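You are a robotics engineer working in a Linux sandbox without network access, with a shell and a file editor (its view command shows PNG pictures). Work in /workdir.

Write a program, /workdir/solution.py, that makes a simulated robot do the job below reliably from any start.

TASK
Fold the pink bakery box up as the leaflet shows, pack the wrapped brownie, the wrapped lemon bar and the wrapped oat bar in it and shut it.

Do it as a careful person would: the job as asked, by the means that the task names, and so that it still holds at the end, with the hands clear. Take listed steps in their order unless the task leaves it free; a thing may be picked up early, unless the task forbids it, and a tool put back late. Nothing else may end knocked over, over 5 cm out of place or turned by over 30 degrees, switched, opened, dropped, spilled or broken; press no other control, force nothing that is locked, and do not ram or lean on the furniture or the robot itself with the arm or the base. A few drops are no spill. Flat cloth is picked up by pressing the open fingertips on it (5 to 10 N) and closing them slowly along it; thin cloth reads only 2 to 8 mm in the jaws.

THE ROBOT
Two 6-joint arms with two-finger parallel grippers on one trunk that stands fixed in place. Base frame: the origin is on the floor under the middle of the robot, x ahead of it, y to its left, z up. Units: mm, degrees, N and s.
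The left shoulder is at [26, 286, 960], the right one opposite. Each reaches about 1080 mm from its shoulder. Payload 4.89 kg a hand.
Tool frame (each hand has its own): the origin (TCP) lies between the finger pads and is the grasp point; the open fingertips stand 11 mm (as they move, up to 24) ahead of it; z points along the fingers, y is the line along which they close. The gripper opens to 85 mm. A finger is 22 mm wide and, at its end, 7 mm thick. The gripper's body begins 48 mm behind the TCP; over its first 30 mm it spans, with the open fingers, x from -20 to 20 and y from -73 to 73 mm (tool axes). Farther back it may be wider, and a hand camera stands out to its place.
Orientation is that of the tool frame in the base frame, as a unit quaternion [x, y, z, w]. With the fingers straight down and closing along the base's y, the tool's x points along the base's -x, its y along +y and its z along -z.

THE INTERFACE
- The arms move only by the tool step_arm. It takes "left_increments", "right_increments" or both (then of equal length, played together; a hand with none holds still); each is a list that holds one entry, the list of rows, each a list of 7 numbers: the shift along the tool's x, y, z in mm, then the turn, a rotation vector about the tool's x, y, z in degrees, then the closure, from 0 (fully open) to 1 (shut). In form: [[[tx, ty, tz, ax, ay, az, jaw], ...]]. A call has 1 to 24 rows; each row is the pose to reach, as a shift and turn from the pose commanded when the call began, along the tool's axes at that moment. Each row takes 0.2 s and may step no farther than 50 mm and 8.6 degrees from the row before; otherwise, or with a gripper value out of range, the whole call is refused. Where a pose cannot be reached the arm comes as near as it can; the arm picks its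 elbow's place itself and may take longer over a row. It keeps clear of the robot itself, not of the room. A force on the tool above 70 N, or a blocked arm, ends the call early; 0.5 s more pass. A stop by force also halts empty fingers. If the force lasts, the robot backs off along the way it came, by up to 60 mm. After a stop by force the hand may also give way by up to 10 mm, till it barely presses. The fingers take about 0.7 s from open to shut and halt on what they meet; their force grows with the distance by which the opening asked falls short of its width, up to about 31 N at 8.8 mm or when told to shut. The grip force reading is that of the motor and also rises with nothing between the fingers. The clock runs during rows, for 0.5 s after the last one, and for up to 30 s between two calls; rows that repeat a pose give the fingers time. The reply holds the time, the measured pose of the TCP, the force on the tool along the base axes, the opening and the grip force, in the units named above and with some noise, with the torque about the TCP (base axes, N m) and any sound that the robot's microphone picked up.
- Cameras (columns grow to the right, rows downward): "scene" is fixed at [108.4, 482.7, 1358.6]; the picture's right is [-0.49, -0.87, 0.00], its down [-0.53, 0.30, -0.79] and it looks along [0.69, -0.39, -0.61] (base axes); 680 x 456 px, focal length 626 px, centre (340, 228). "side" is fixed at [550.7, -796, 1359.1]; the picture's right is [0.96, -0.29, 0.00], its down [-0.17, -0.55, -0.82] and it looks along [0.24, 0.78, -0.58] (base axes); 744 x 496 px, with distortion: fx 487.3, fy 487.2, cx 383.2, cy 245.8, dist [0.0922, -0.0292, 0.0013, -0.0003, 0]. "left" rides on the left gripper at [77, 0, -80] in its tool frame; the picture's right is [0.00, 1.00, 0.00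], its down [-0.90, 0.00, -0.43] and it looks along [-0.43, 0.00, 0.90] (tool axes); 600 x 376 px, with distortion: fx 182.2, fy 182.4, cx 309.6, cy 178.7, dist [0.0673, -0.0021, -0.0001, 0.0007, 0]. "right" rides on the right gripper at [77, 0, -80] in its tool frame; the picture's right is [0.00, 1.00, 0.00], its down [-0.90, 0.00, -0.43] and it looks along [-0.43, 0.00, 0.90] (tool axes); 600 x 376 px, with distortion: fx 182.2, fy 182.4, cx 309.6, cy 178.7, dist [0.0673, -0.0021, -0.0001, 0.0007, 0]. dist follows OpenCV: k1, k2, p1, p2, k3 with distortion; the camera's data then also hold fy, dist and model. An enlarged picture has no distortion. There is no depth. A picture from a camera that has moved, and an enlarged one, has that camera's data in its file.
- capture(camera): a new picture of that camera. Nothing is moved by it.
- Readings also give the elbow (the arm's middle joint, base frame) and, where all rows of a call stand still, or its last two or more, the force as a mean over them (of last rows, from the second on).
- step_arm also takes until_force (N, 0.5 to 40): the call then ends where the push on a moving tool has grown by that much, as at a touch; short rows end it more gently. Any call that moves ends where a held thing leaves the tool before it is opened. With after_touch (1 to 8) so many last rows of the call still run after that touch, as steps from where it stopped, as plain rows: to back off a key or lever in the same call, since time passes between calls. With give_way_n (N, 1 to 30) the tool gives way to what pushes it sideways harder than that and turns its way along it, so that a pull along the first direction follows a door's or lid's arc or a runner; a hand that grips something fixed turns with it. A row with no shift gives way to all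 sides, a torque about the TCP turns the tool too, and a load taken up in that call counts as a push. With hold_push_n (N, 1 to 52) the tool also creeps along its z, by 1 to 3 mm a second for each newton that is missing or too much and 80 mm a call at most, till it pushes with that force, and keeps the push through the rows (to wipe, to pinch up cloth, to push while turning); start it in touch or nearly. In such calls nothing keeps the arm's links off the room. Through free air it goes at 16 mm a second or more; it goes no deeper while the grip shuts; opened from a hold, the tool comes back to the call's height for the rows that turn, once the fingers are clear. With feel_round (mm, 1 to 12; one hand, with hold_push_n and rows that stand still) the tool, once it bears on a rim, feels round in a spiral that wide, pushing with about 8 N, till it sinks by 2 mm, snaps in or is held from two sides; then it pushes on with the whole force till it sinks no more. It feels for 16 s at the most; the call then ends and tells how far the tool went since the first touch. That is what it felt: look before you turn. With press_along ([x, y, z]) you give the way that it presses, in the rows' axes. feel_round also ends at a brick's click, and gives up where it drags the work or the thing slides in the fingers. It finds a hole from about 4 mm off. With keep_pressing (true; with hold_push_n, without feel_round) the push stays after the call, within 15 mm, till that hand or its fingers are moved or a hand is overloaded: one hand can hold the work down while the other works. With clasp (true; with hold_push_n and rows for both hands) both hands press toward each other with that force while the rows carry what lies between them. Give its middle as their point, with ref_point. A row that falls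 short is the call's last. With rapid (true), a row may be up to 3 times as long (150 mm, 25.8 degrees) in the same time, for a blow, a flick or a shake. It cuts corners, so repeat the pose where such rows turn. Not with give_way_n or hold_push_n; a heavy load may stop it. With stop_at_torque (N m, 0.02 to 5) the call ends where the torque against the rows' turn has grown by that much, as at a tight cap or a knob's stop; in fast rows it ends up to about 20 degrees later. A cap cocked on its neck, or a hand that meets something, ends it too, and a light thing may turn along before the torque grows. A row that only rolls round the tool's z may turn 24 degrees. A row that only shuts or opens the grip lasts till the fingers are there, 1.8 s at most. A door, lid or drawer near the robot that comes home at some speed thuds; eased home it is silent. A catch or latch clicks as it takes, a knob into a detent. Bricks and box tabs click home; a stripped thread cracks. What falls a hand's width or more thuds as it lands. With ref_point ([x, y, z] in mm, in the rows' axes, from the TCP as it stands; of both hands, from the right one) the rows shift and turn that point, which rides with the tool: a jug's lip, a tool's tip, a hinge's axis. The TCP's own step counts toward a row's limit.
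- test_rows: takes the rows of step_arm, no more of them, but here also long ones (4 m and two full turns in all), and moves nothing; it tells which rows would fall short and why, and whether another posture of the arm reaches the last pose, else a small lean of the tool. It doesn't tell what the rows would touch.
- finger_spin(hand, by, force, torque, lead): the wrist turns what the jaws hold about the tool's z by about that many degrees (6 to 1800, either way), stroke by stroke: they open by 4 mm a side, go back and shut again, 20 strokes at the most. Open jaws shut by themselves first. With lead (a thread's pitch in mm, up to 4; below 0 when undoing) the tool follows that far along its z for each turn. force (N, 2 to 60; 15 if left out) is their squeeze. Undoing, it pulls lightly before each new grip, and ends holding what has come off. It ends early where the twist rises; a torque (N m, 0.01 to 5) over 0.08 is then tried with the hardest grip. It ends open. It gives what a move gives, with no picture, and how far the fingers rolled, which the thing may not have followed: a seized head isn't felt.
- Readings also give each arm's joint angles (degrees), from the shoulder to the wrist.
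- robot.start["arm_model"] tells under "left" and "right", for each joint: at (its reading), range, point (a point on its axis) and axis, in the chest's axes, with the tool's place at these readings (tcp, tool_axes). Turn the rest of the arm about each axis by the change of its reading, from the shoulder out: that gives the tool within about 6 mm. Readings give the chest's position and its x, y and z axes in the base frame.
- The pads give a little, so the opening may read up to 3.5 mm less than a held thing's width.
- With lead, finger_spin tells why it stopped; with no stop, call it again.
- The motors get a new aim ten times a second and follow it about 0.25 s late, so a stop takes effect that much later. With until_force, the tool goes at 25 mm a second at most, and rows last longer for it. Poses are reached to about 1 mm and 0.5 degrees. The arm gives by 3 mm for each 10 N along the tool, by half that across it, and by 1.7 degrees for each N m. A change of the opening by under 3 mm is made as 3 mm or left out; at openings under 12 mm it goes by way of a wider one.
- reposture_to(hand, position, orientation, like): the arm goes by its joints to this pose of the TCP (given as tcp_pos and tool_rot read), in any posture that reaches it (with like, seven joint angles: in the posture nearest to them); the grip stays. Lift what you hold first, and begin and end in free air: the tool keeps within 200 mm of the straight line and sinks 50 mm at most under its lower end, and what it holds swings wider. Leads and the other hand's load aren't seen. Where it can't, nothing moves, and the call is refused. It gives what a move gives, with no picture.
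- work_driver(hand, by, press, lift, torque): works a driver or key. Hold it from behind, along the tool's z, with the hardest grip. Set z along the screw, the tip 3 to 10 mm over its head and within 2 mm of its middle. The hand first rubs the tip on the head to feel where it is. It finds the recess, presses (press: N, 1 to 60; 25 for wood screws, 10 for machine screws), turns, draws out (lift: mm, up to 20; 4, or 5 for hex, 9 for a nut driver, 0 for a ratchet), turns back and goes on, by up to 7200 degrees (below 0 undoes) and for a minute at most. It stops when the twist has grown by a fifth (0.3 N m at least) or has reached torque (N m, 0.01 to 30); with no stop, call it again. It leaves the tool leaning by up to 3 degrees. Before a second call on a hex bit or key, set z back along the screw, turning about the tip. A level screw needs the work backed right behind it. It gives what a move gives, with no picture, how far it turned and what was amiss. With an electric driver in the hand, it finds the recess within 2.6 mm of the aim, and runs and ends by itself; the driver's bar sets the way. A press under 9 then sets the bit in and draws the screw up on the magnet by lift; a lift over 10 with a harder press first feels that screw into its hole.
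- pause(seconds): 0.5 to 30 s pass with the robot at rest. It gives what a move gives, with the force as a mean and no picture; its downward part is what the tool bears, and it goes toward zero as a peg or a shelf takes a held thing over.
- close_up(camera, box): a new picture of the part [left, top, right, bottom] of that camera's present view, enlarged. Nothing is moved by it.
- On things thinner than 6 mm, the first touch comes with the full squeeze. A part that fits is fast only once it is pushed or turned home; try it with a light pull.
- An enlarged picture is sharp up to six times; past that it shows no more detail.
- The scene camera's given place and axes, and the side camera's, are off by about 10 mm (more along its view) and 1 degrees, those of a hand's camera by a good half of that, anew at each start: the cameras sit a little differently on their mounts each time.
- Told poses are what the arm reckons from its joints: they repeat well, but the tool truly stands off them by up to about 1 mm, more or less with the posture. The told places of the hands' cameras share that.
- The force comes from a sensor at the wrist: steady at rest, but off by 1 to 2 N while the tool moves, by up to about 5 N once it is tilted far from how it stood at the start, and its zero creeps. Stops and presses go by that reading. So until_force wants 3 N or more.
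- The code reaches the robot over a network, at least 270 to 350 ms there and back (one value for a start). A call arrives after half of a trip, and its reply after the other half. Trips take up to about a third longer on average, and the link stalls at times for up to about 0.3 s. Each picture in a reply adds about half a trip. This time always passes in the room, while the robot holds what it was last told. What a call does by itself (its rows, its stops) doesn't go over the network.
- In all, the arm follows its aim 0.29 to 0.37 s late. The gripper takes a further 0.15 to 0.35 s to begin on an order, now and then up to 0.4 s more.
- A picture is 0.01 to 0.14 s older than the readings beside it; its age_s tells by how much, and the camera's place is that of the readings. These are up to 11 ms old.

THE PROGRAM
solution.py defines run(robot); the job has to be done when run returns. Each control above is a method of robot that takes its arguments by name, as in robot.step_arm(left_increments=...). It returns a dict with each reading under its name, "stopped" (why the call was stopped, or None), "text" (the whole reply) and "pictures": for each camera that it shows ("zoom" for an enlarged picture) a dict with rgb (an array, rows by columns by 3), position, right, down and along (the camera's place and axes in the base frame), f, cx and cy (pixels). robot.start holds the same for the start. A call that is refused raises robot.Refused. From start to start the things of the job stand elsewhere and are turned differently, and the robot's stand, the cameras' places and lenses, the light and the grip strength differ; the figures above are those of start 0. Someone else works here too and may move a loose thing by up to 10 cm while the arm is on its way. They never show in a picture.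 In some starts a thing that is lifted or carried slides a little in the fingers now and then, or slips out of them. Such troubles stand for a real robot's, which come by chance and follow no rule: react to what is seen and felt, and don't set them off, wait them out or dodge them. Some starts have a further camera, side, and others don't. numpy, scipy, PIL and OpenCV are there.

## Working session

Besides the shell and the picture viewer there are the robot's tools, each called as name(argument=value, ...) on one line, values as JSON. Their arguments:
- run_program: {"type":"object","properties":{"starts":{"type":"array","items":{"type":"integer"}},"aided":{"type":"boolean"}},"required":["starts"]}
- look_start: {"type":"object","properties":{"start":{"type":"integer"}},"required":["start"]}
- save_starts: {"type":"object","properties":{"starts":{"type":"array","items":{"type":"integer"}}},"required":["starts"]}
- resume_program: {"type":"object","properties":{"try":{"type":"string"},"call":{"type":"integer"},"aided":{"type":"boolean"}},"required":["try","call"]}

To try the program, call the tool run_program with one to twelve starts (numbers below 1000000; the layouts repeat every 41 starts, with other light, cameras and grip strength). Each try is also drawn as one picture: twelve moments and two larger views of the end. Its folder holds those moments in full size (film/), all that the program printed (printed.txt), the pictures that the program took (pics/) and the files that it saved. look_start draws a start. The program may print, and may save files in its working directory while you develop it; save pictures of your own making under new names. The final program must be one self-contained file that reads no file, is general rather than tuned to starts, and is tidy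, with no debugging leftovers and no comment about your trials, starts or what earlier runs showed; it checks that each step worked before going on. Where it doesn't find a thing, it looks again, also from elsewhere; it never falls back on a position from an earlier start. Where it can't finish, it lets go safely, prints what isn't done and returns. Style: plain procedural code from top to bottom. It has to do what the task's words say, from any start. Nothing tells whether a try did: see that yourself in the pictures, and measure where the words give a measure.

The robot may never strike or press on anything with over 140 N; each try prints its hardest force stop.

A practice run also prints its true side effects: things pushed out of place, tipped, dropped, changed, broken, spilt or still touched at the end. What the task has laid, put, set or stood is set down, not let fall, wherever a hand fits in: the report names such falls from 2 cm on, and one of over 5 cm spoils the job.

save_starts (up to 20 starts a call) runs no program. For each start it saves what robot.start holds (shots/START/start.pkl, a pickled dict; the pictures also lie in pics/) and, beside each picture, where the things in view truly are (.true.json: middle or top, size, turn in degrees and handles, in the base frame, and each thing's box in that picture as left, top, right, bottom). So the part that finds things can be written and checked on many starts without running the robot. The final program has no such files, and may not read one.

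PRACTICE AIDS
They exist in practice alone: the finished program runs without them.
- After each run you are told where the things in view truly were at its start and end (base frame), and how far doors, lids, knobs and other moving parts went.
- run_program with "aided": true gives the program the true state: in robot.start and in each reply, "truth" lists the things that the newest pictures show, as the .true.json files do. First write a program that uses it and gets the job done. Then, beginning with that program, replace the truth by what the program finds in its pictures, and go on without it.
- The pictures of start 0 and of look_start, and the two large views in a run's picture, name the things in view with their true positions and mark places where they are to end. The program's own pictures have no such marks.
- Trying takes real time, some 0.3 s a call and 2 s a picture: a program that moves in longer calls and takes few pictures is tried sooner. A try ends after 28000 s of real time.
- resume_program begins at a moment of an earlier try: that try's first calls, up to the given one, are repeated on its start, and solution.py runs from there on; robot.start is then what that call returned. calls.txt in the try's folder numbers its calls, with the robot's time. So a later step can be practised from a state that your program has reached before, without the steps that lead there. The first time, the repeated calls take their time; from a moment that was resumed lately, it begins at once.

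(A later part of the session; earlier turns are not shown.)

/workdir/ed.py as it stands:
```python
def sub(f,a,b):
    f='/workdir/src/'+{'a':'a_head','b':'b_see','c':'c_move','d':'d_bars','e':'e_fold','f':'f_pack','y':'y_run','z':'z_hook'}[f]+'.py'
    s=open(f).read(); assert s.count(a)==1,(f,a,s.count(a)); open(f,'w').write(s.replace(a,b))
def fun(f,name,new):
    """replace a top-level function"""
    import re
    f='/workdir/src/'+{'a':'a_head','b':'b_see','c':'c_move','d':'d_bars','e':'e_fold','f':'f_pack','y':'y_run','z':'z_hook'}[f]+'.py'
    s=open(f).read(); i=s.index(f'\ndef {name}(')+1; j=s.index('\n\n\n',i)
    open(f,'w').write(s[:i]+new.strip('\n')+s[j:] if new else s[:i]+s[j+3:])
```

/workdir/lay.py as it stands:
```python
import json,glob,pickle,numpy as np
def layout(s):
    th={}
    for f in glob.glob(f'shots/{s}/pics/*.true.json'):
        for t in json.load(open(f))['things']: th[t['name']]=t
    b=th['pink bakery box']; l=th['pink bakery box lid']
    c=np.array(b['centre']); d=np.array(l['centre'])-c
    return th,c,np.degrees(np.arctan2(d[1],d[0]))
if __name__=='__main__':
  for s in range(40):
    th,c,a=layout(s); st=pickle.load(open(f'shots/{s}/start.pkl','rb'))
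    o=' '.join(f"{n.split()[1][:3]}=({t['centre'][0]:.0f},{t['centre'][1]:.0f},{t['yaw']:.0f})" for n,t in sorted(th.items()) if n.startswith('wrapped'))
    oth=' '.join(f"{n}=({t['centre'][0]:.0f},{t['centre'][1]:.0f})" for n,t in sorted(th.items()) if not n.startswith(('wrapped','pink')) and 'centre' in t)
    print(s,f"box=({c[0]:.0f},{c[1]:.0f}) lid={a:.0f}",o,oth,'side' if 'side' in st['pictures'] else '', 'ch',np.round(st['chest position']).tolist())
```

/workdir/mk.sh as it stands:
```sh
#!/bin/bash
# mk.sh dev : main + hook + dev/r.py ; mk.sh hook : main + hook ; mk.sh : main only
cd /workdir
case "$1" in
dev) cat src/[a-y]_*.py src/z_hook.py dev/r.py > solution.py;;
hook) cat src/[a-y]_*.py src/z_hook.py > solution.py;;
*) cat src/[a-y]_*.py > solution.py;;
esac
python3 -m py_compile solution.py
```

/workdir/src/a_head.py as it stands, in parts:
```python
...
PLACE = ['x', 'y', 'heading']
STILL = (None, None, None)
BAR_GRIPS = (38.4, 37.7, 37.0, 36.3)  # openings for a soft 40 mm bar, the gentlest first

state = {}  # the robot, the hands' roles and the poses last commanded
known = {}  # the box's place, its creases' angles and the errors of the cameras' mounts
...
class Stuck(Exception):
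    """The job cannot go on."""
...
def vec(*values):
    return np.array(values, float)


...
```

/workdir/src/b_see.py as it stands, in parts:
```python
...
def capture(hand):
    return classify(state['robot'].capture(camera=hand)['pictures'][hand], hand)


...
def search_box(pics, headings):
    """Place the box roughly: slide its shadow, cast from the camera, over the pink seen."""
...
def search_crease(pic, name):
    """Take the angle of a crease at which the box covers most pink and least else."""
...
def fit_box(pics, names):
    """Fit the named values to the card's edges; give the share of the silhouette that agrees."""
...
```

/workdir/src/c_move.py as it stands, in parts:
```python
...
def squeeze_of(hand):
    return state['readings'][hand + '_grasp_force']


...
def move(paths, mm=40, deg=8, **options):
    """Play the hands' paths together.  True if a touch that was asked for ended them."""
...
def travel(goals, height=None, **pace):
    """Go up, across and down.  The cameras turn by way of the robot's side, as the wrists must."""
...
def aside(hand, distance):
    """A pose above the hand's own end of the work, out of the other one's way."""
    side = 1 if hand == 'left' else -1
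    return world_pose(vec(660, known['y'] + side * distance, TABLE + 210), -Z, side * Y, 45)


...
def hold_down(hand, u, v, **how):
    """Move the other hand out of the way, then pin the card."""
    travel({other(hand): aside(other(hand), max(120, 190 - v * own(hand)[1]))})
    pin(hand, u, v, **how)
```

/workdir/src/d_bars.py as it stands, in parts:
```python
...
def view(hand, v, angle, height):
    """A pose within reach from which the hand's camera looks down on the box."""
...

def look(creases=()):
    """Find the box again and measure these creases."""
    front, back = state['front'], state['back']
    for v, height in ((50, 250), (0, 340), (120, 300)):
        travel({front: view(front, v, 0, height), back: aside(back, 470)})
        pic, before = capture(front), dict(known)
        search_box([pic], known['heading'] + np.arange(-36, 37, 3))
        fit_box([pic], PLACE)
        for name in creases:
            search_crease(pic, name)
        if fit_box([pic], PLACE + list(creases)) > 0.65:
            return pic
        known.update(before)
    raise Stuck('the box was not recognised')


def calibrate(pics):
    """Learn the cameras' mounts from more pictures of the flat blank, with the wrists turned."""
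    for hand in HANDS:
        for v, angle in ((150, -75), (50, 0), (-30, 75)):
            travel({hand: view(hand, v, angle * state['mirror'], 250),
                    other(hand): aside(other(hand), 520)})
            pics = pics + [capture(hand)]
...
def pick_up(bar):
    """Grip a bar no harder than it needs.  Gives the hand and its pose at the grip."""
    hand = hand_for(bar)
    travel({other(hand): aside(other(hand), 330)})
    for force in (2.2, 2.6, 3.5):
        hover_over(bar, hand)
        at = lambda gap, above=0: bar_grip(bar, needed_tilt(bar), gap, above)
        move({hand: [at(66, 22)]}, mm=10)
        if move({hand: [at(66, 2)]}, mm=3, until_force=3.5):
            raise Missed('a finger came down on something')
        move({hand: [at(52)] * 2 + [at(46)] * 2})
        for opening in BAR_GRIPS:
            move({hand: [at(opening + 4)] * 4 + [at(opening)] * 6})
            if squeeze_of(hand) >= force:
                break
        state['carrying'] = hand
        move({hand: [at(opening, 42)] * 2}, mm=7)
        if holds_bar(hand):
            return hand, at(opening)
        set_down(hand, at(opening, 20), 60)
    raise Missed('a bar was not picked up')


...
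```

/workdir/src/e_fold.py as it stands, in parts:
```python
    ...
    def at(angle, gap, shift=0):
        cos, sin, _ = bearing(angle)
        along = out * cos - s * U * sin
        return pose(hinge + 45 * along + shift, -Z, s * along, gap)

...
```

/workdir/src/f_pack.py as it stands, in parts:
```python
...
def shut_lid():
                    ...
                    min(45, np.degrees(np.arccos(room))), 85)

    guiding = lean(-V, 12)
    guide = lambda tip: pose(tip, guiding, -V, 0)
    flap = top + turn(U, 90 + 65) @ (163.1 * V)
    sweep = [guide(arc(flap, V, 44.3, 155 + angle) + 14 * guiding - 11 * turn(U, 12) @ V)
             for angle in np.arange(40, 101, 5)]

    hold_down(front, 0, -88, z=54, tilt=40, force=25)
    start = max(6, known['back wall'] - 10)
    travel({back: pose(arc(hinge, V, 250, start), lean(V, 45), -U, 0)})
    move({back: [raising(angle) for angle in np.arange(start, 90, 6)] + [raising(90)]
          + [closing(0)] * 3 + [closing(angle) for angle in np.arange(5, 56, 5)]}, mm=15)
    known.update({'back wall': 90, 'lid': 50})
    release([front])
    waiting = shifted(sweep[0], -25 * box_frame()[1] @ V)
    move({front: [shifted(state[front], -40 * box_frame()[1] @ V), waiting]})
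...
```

View /tmp/o.png

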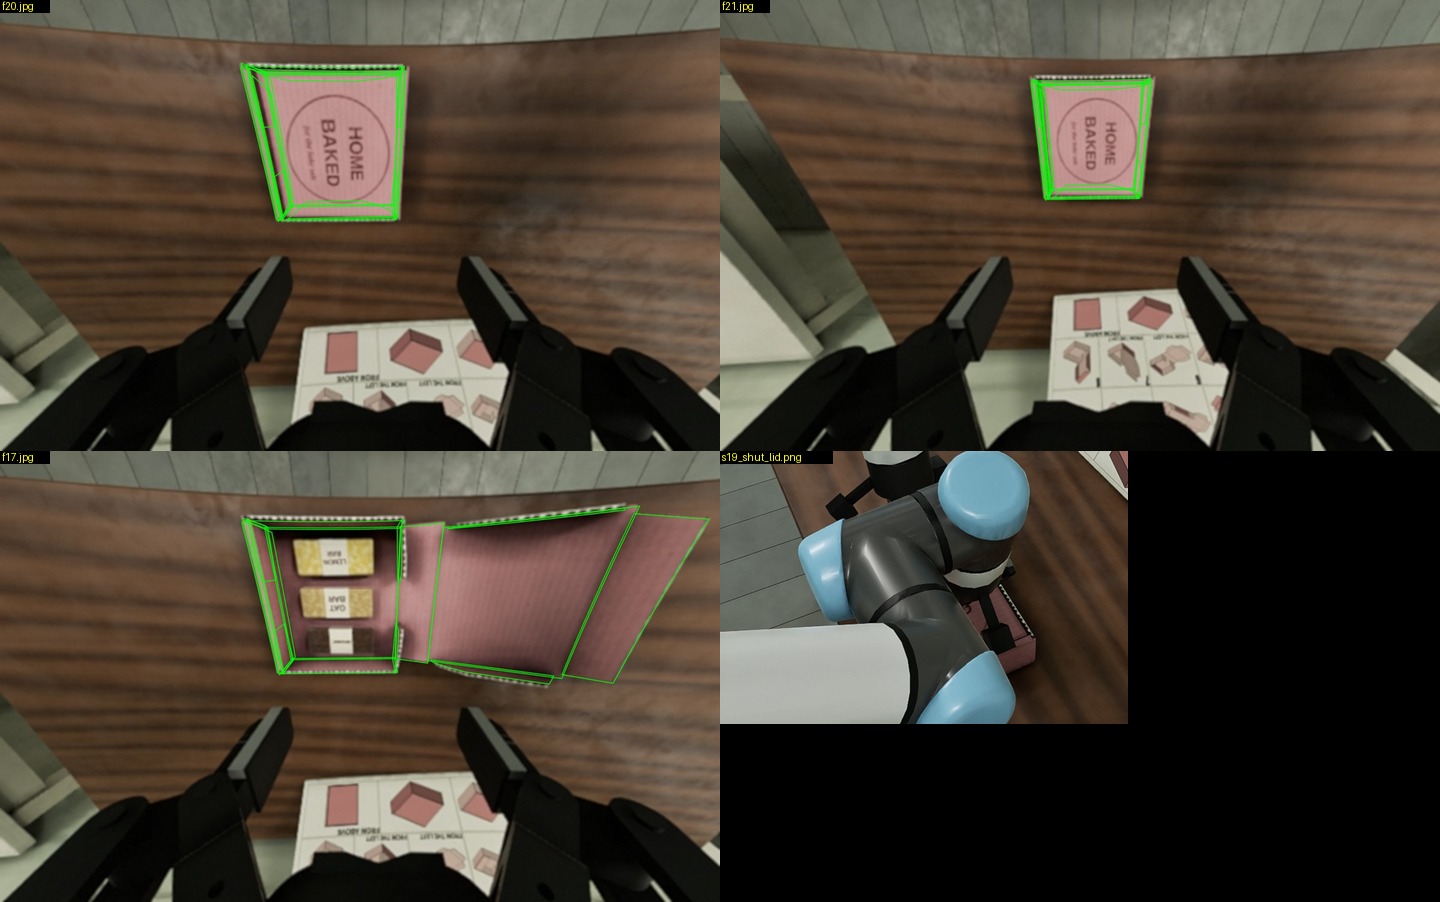

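```bash
cd /workdir; cat > /tmp/e6.py <<'EOF'
from ed import *
sub('a',"BAR_GRIPS = (38.4, 37.7, 37.0, 36.3)","BAR_GRIPS = (38.3, 37.5, 36.8)")
sub('d',"    for force in (2.2, 2.6, 3.5):\n","    for firmer in (0, 0.3, 0.6):\n")
sub('d',"""        for opening in BAR_GRIPS:
            move({hand: [at(opening + 4)] * 4 + [at(opening)] * 6})
            if squeeze_of(hand) >= force:
""","""        for opening in vec(*BAR_GRIPS) - firmer:
            move({hand: [at(opening + 4.2)] * 4 + [at(opening)] * 6})
            if squeeze_of(hand) >= 2.2 + 2 * firmer:
""")
sub('f',"hold_down(front, 0, -88, z=54, tilt=40, force=25)","hold_down(front, 0, -87, z=51, tilt=40, force=25)")
fun('d','look','''
def look(creases=()):
    """Find the box again and measure these creases."""
    front, back = state['front'], state['back']
    before, fits = dict(known), []
    for v, height in ((50, 250), (0, 340), (120, 300)):
        travel({front: view(front, v, 0, height), back: aside(back, 470)})
        pic = capture(front)
        search_box([pic], known['heading'] + np.arange(-36, 37, 3))
        fit_box([pic], PLACE)
        for name in creases:
            search_crease(pic, name)
        fits.append((fit_box([pic], PLACE + list(creases)), dict(known), pic))
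        known.update(before)
        if fits[-1][0] > 0.65:
            break
    agreement, values, pic = max(fits, key=lambda fit: fit[0])
    if agreement < 0.5:
        raise Stuck('the box was not recognised')
    known.update(values)
    return pic
''')
EOF
PYTHONPATH=/workdir python3 /tmp/e6.py; ./mk.sh hook; python3 lay.py | head -45
```

```text
0 box=(765,-92) lid=115 bro=(887,-337,168) lem=(777,-425,30) oat=(876,420,-9)  side ch [-0.0, -0.0, 960.0]
1 box=(752,-117) lid=119 bro=(734,-433,-66) lem=(887,-386,-19) oat=(680,301,-21)  side ch [-0.0, -0.0, 960.0]
2 box=(754,-43) lid=114 bro=(700,-426,-53) lem=(757,-323,170) oat=(719,385,54)  side ch [0.0, 0.0, 960.0]
3 box=(743,-79) lid=102 bro=(747,-396,-3) lem=(904,-330,-84) oat=(813,405,-46)  side ch [-0.0, 0.0, 960.0]
4 box=(789,-56) lid=81 bro=(665,-305,13) lem=(805,-415,-99) oat=(856,369,-151)  side ch [0.0, -0.0, 960.0]
5 box=(776,-44) lid=107 bro=(830,-517,20) lem=(631,-361,-68) oat=(714,414,140)  side ch [-0.0, -0.0, 960.0]
6 box=(693,-51) lid=107 bro=(650,-351,96) lem=(859,-368,-178) oat=(823,374,159)  side ch [-0.0, -0.0, 960.0]
7 box=(785,-33) lid=-104 bro=(757,-455,149) lem=(1036,-387,-22) oat=(858,234,22)  side ch [-0.0, -0.0, 960.0]
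8 box=(749,-199) lid=81 bro=(904,-455,-164) lem=(643,-468,144) oat=(768,283,-114)  side ch [0.0, -0.0, 960.0]
9 box=(840,-107) lid=-105 bro=(641,-441,75) lem=(884,-519,-136) oat=(697,299,121)  side ch [0.0, 0.0, 960.0]
10 box=(773,-70) lid=115 bro=(739,-384,-125) lem=(944,-370,-60) oat=(737,347,26)  side ch [0.0, -0.0, 960.0]
11 box=(838,-84) lid=128 bro=(934,-440,149) lem=(610,-397,120) oat=(939,160,17)  side ch [0.0, -0.0, 960.0]
12 box=(778,-126) lid=107 bro=(710,-490,-121) lem=(963,-353,-37) oat=(694,325,-61)  side ch [0.0, 0.0, 960.0]
13 box=(699,151) lid=-75 bro=(757,-249,22) lem=(814,-401,-65) oat=(605,435,-115)  side ch [-0.0, -0.0, 960.0]
14 box=(758,-124) lid=94 bro=(796,-482,-5) lem=(932,-378,97) oat=(790,288,134)  side ch [0.0, -0.0, 960.0]
15 box=(755,-74) lid=106 bro=(596,-274,97) lem=(862,-399,-5) oat=(658,455,-129)  side ch [-0.0, 0.0, 960.0]
16 box=(782,-12) lid=61 bro=(706,-427,-84) lem=(842,-437,-72) oat=(673,353,29)  side ch [0.0, 0.0, 960.0]
17 box=(789,-154) lid=69 bro=(739,-523,-2) lem=(939,-396,-82) oat=(774,294,85)  side ch [0.0, -0.0, 960.0]
18 box=(777,-113) lid=119 bro=(678,-402,-92) lem=(822,-379,-136) oat=(711,349,-128)  side ch [-0.0, -0.0, 960.0]
19 box=(721,-169) lid=109 bro=(936,-368,-130) lem=(756,-475,139) oat=(630,335,96)  side ch [-0.0, 0.0, 960.0]
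20 box=(751,19) lid=-104 bro=(625,-408,-177) lem=(744,-475,79) oat=(667,417,146)  side ch [-0.0, -0.0, 960.0]
21 box=(730,-130) lid=121 bro=(641,-402,135) lem=(946,-366,-29) oat=(668,384,-138)  side ch [0.0, -0.0, 960.0]
22 box=(699,-182) lid=119 bro=(605,-554,-60) lem=(776,-450,-28) oat=(820,253,-107)  side ch [0.0, -0.0, 960.0]
23 box=(733,96) lid=-102 bro=(623,-316,38) lem=(816,-327,162) oat=(736,380,11)  side ch [0.0, -0.0, 960.0]
24 box=(774,-93) lid=100 bro=(736,-413,174) lem=(913,-370,-176) oat=(994,361,56)  side ch [0.0, -0.0, 960.0]
25 box=(762,64) lid=-86 bro=(720,-383,-151) lem=(860,-390,106) oat=(918,296,-100)  side ch [-0.0, 0.0, 960.0]
26 box=(811,-173) lid=92 bro=(962,-421,-61) lem=(807,-493,-152) oat=(806,301,175)  side ch [0.0, -0.0, 960.0]
27 box=(774,-91) lid=85 bro=(707,-362,-150) lem=(907,-420,102) oat=(652,375,153)  side ch [-0.0, -0.0, 960.0]
28 box=(744,-142) lid=122 bro=(602,-349,178) lem=(823,-428,-105) oat=(763,311,72)  side ch [-0.0, 0.0, 960.0]
29 box=(780,-229) lid=96 bro=(645,-497,71) lem=(992,-483,166) oat=(822,232,74)  side ch [0.0, 0.0, 960.0]
30 box=(806,-30) lid=123 bro=(727,-286,179) lem=(950,-308,-9) oat=(794,332,117)  side ch [0.0, -0.0, 960.0]
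31 box=(714,223) lid=-46 bro=(762,-187,15) lem=(866,-200,79) oat=(672,522,140)  side ch [0.0, 0.0, 960.0]
32 box=(757,-50) lid=-84 bro=(728,-479,52) lem=(945,-496,41) oat=(995,212,-73)  side ch [0.0, -0.0, 960.0]
33 box=(750,-138) lid=108 bro=(653,-414,100) lem=(885,-456,-52) oat=(841,312,-83)  side ch [0.0, 0.0, 960.0]
34 box=(815,-41) lid=104 bro=(625,-385,-75) lem=(813,-309,9) oat=(826,381,-177)  side ch [-0.0, -0.0, 960.0]
35 box=(796,-126) lid=142 bro=(672,-328,165) lem=(824,-406,100) oat=(883,229,130)  side ch [0.0, 0.0, 960.0]
36 box=(802,-159) lid=87 bro=(714,-438,87) lem=(965,-415,106) oat=(881,334,95)  side ch [0.0, 0.0, 960.0]
37 box=(709,116) lid=-122 bro=(825,-340,-18) lem=(689,-460,49) oat=(713,408,-156)  side ch [-0.0, -0.0, 960.0]
38 box=(806,-151) lid=87 bro=(911,-421,149) lem=(775,-482,163) oat=(904,288,111)  side ch [-0.0, -0.0, 960.0]
39 box=(688,-14) lid=84 bro=(663,-330,109) lem=(811,-389,17) oat=(835,448,-147)  side ch [-0.0, 0.0, 960.0]
```

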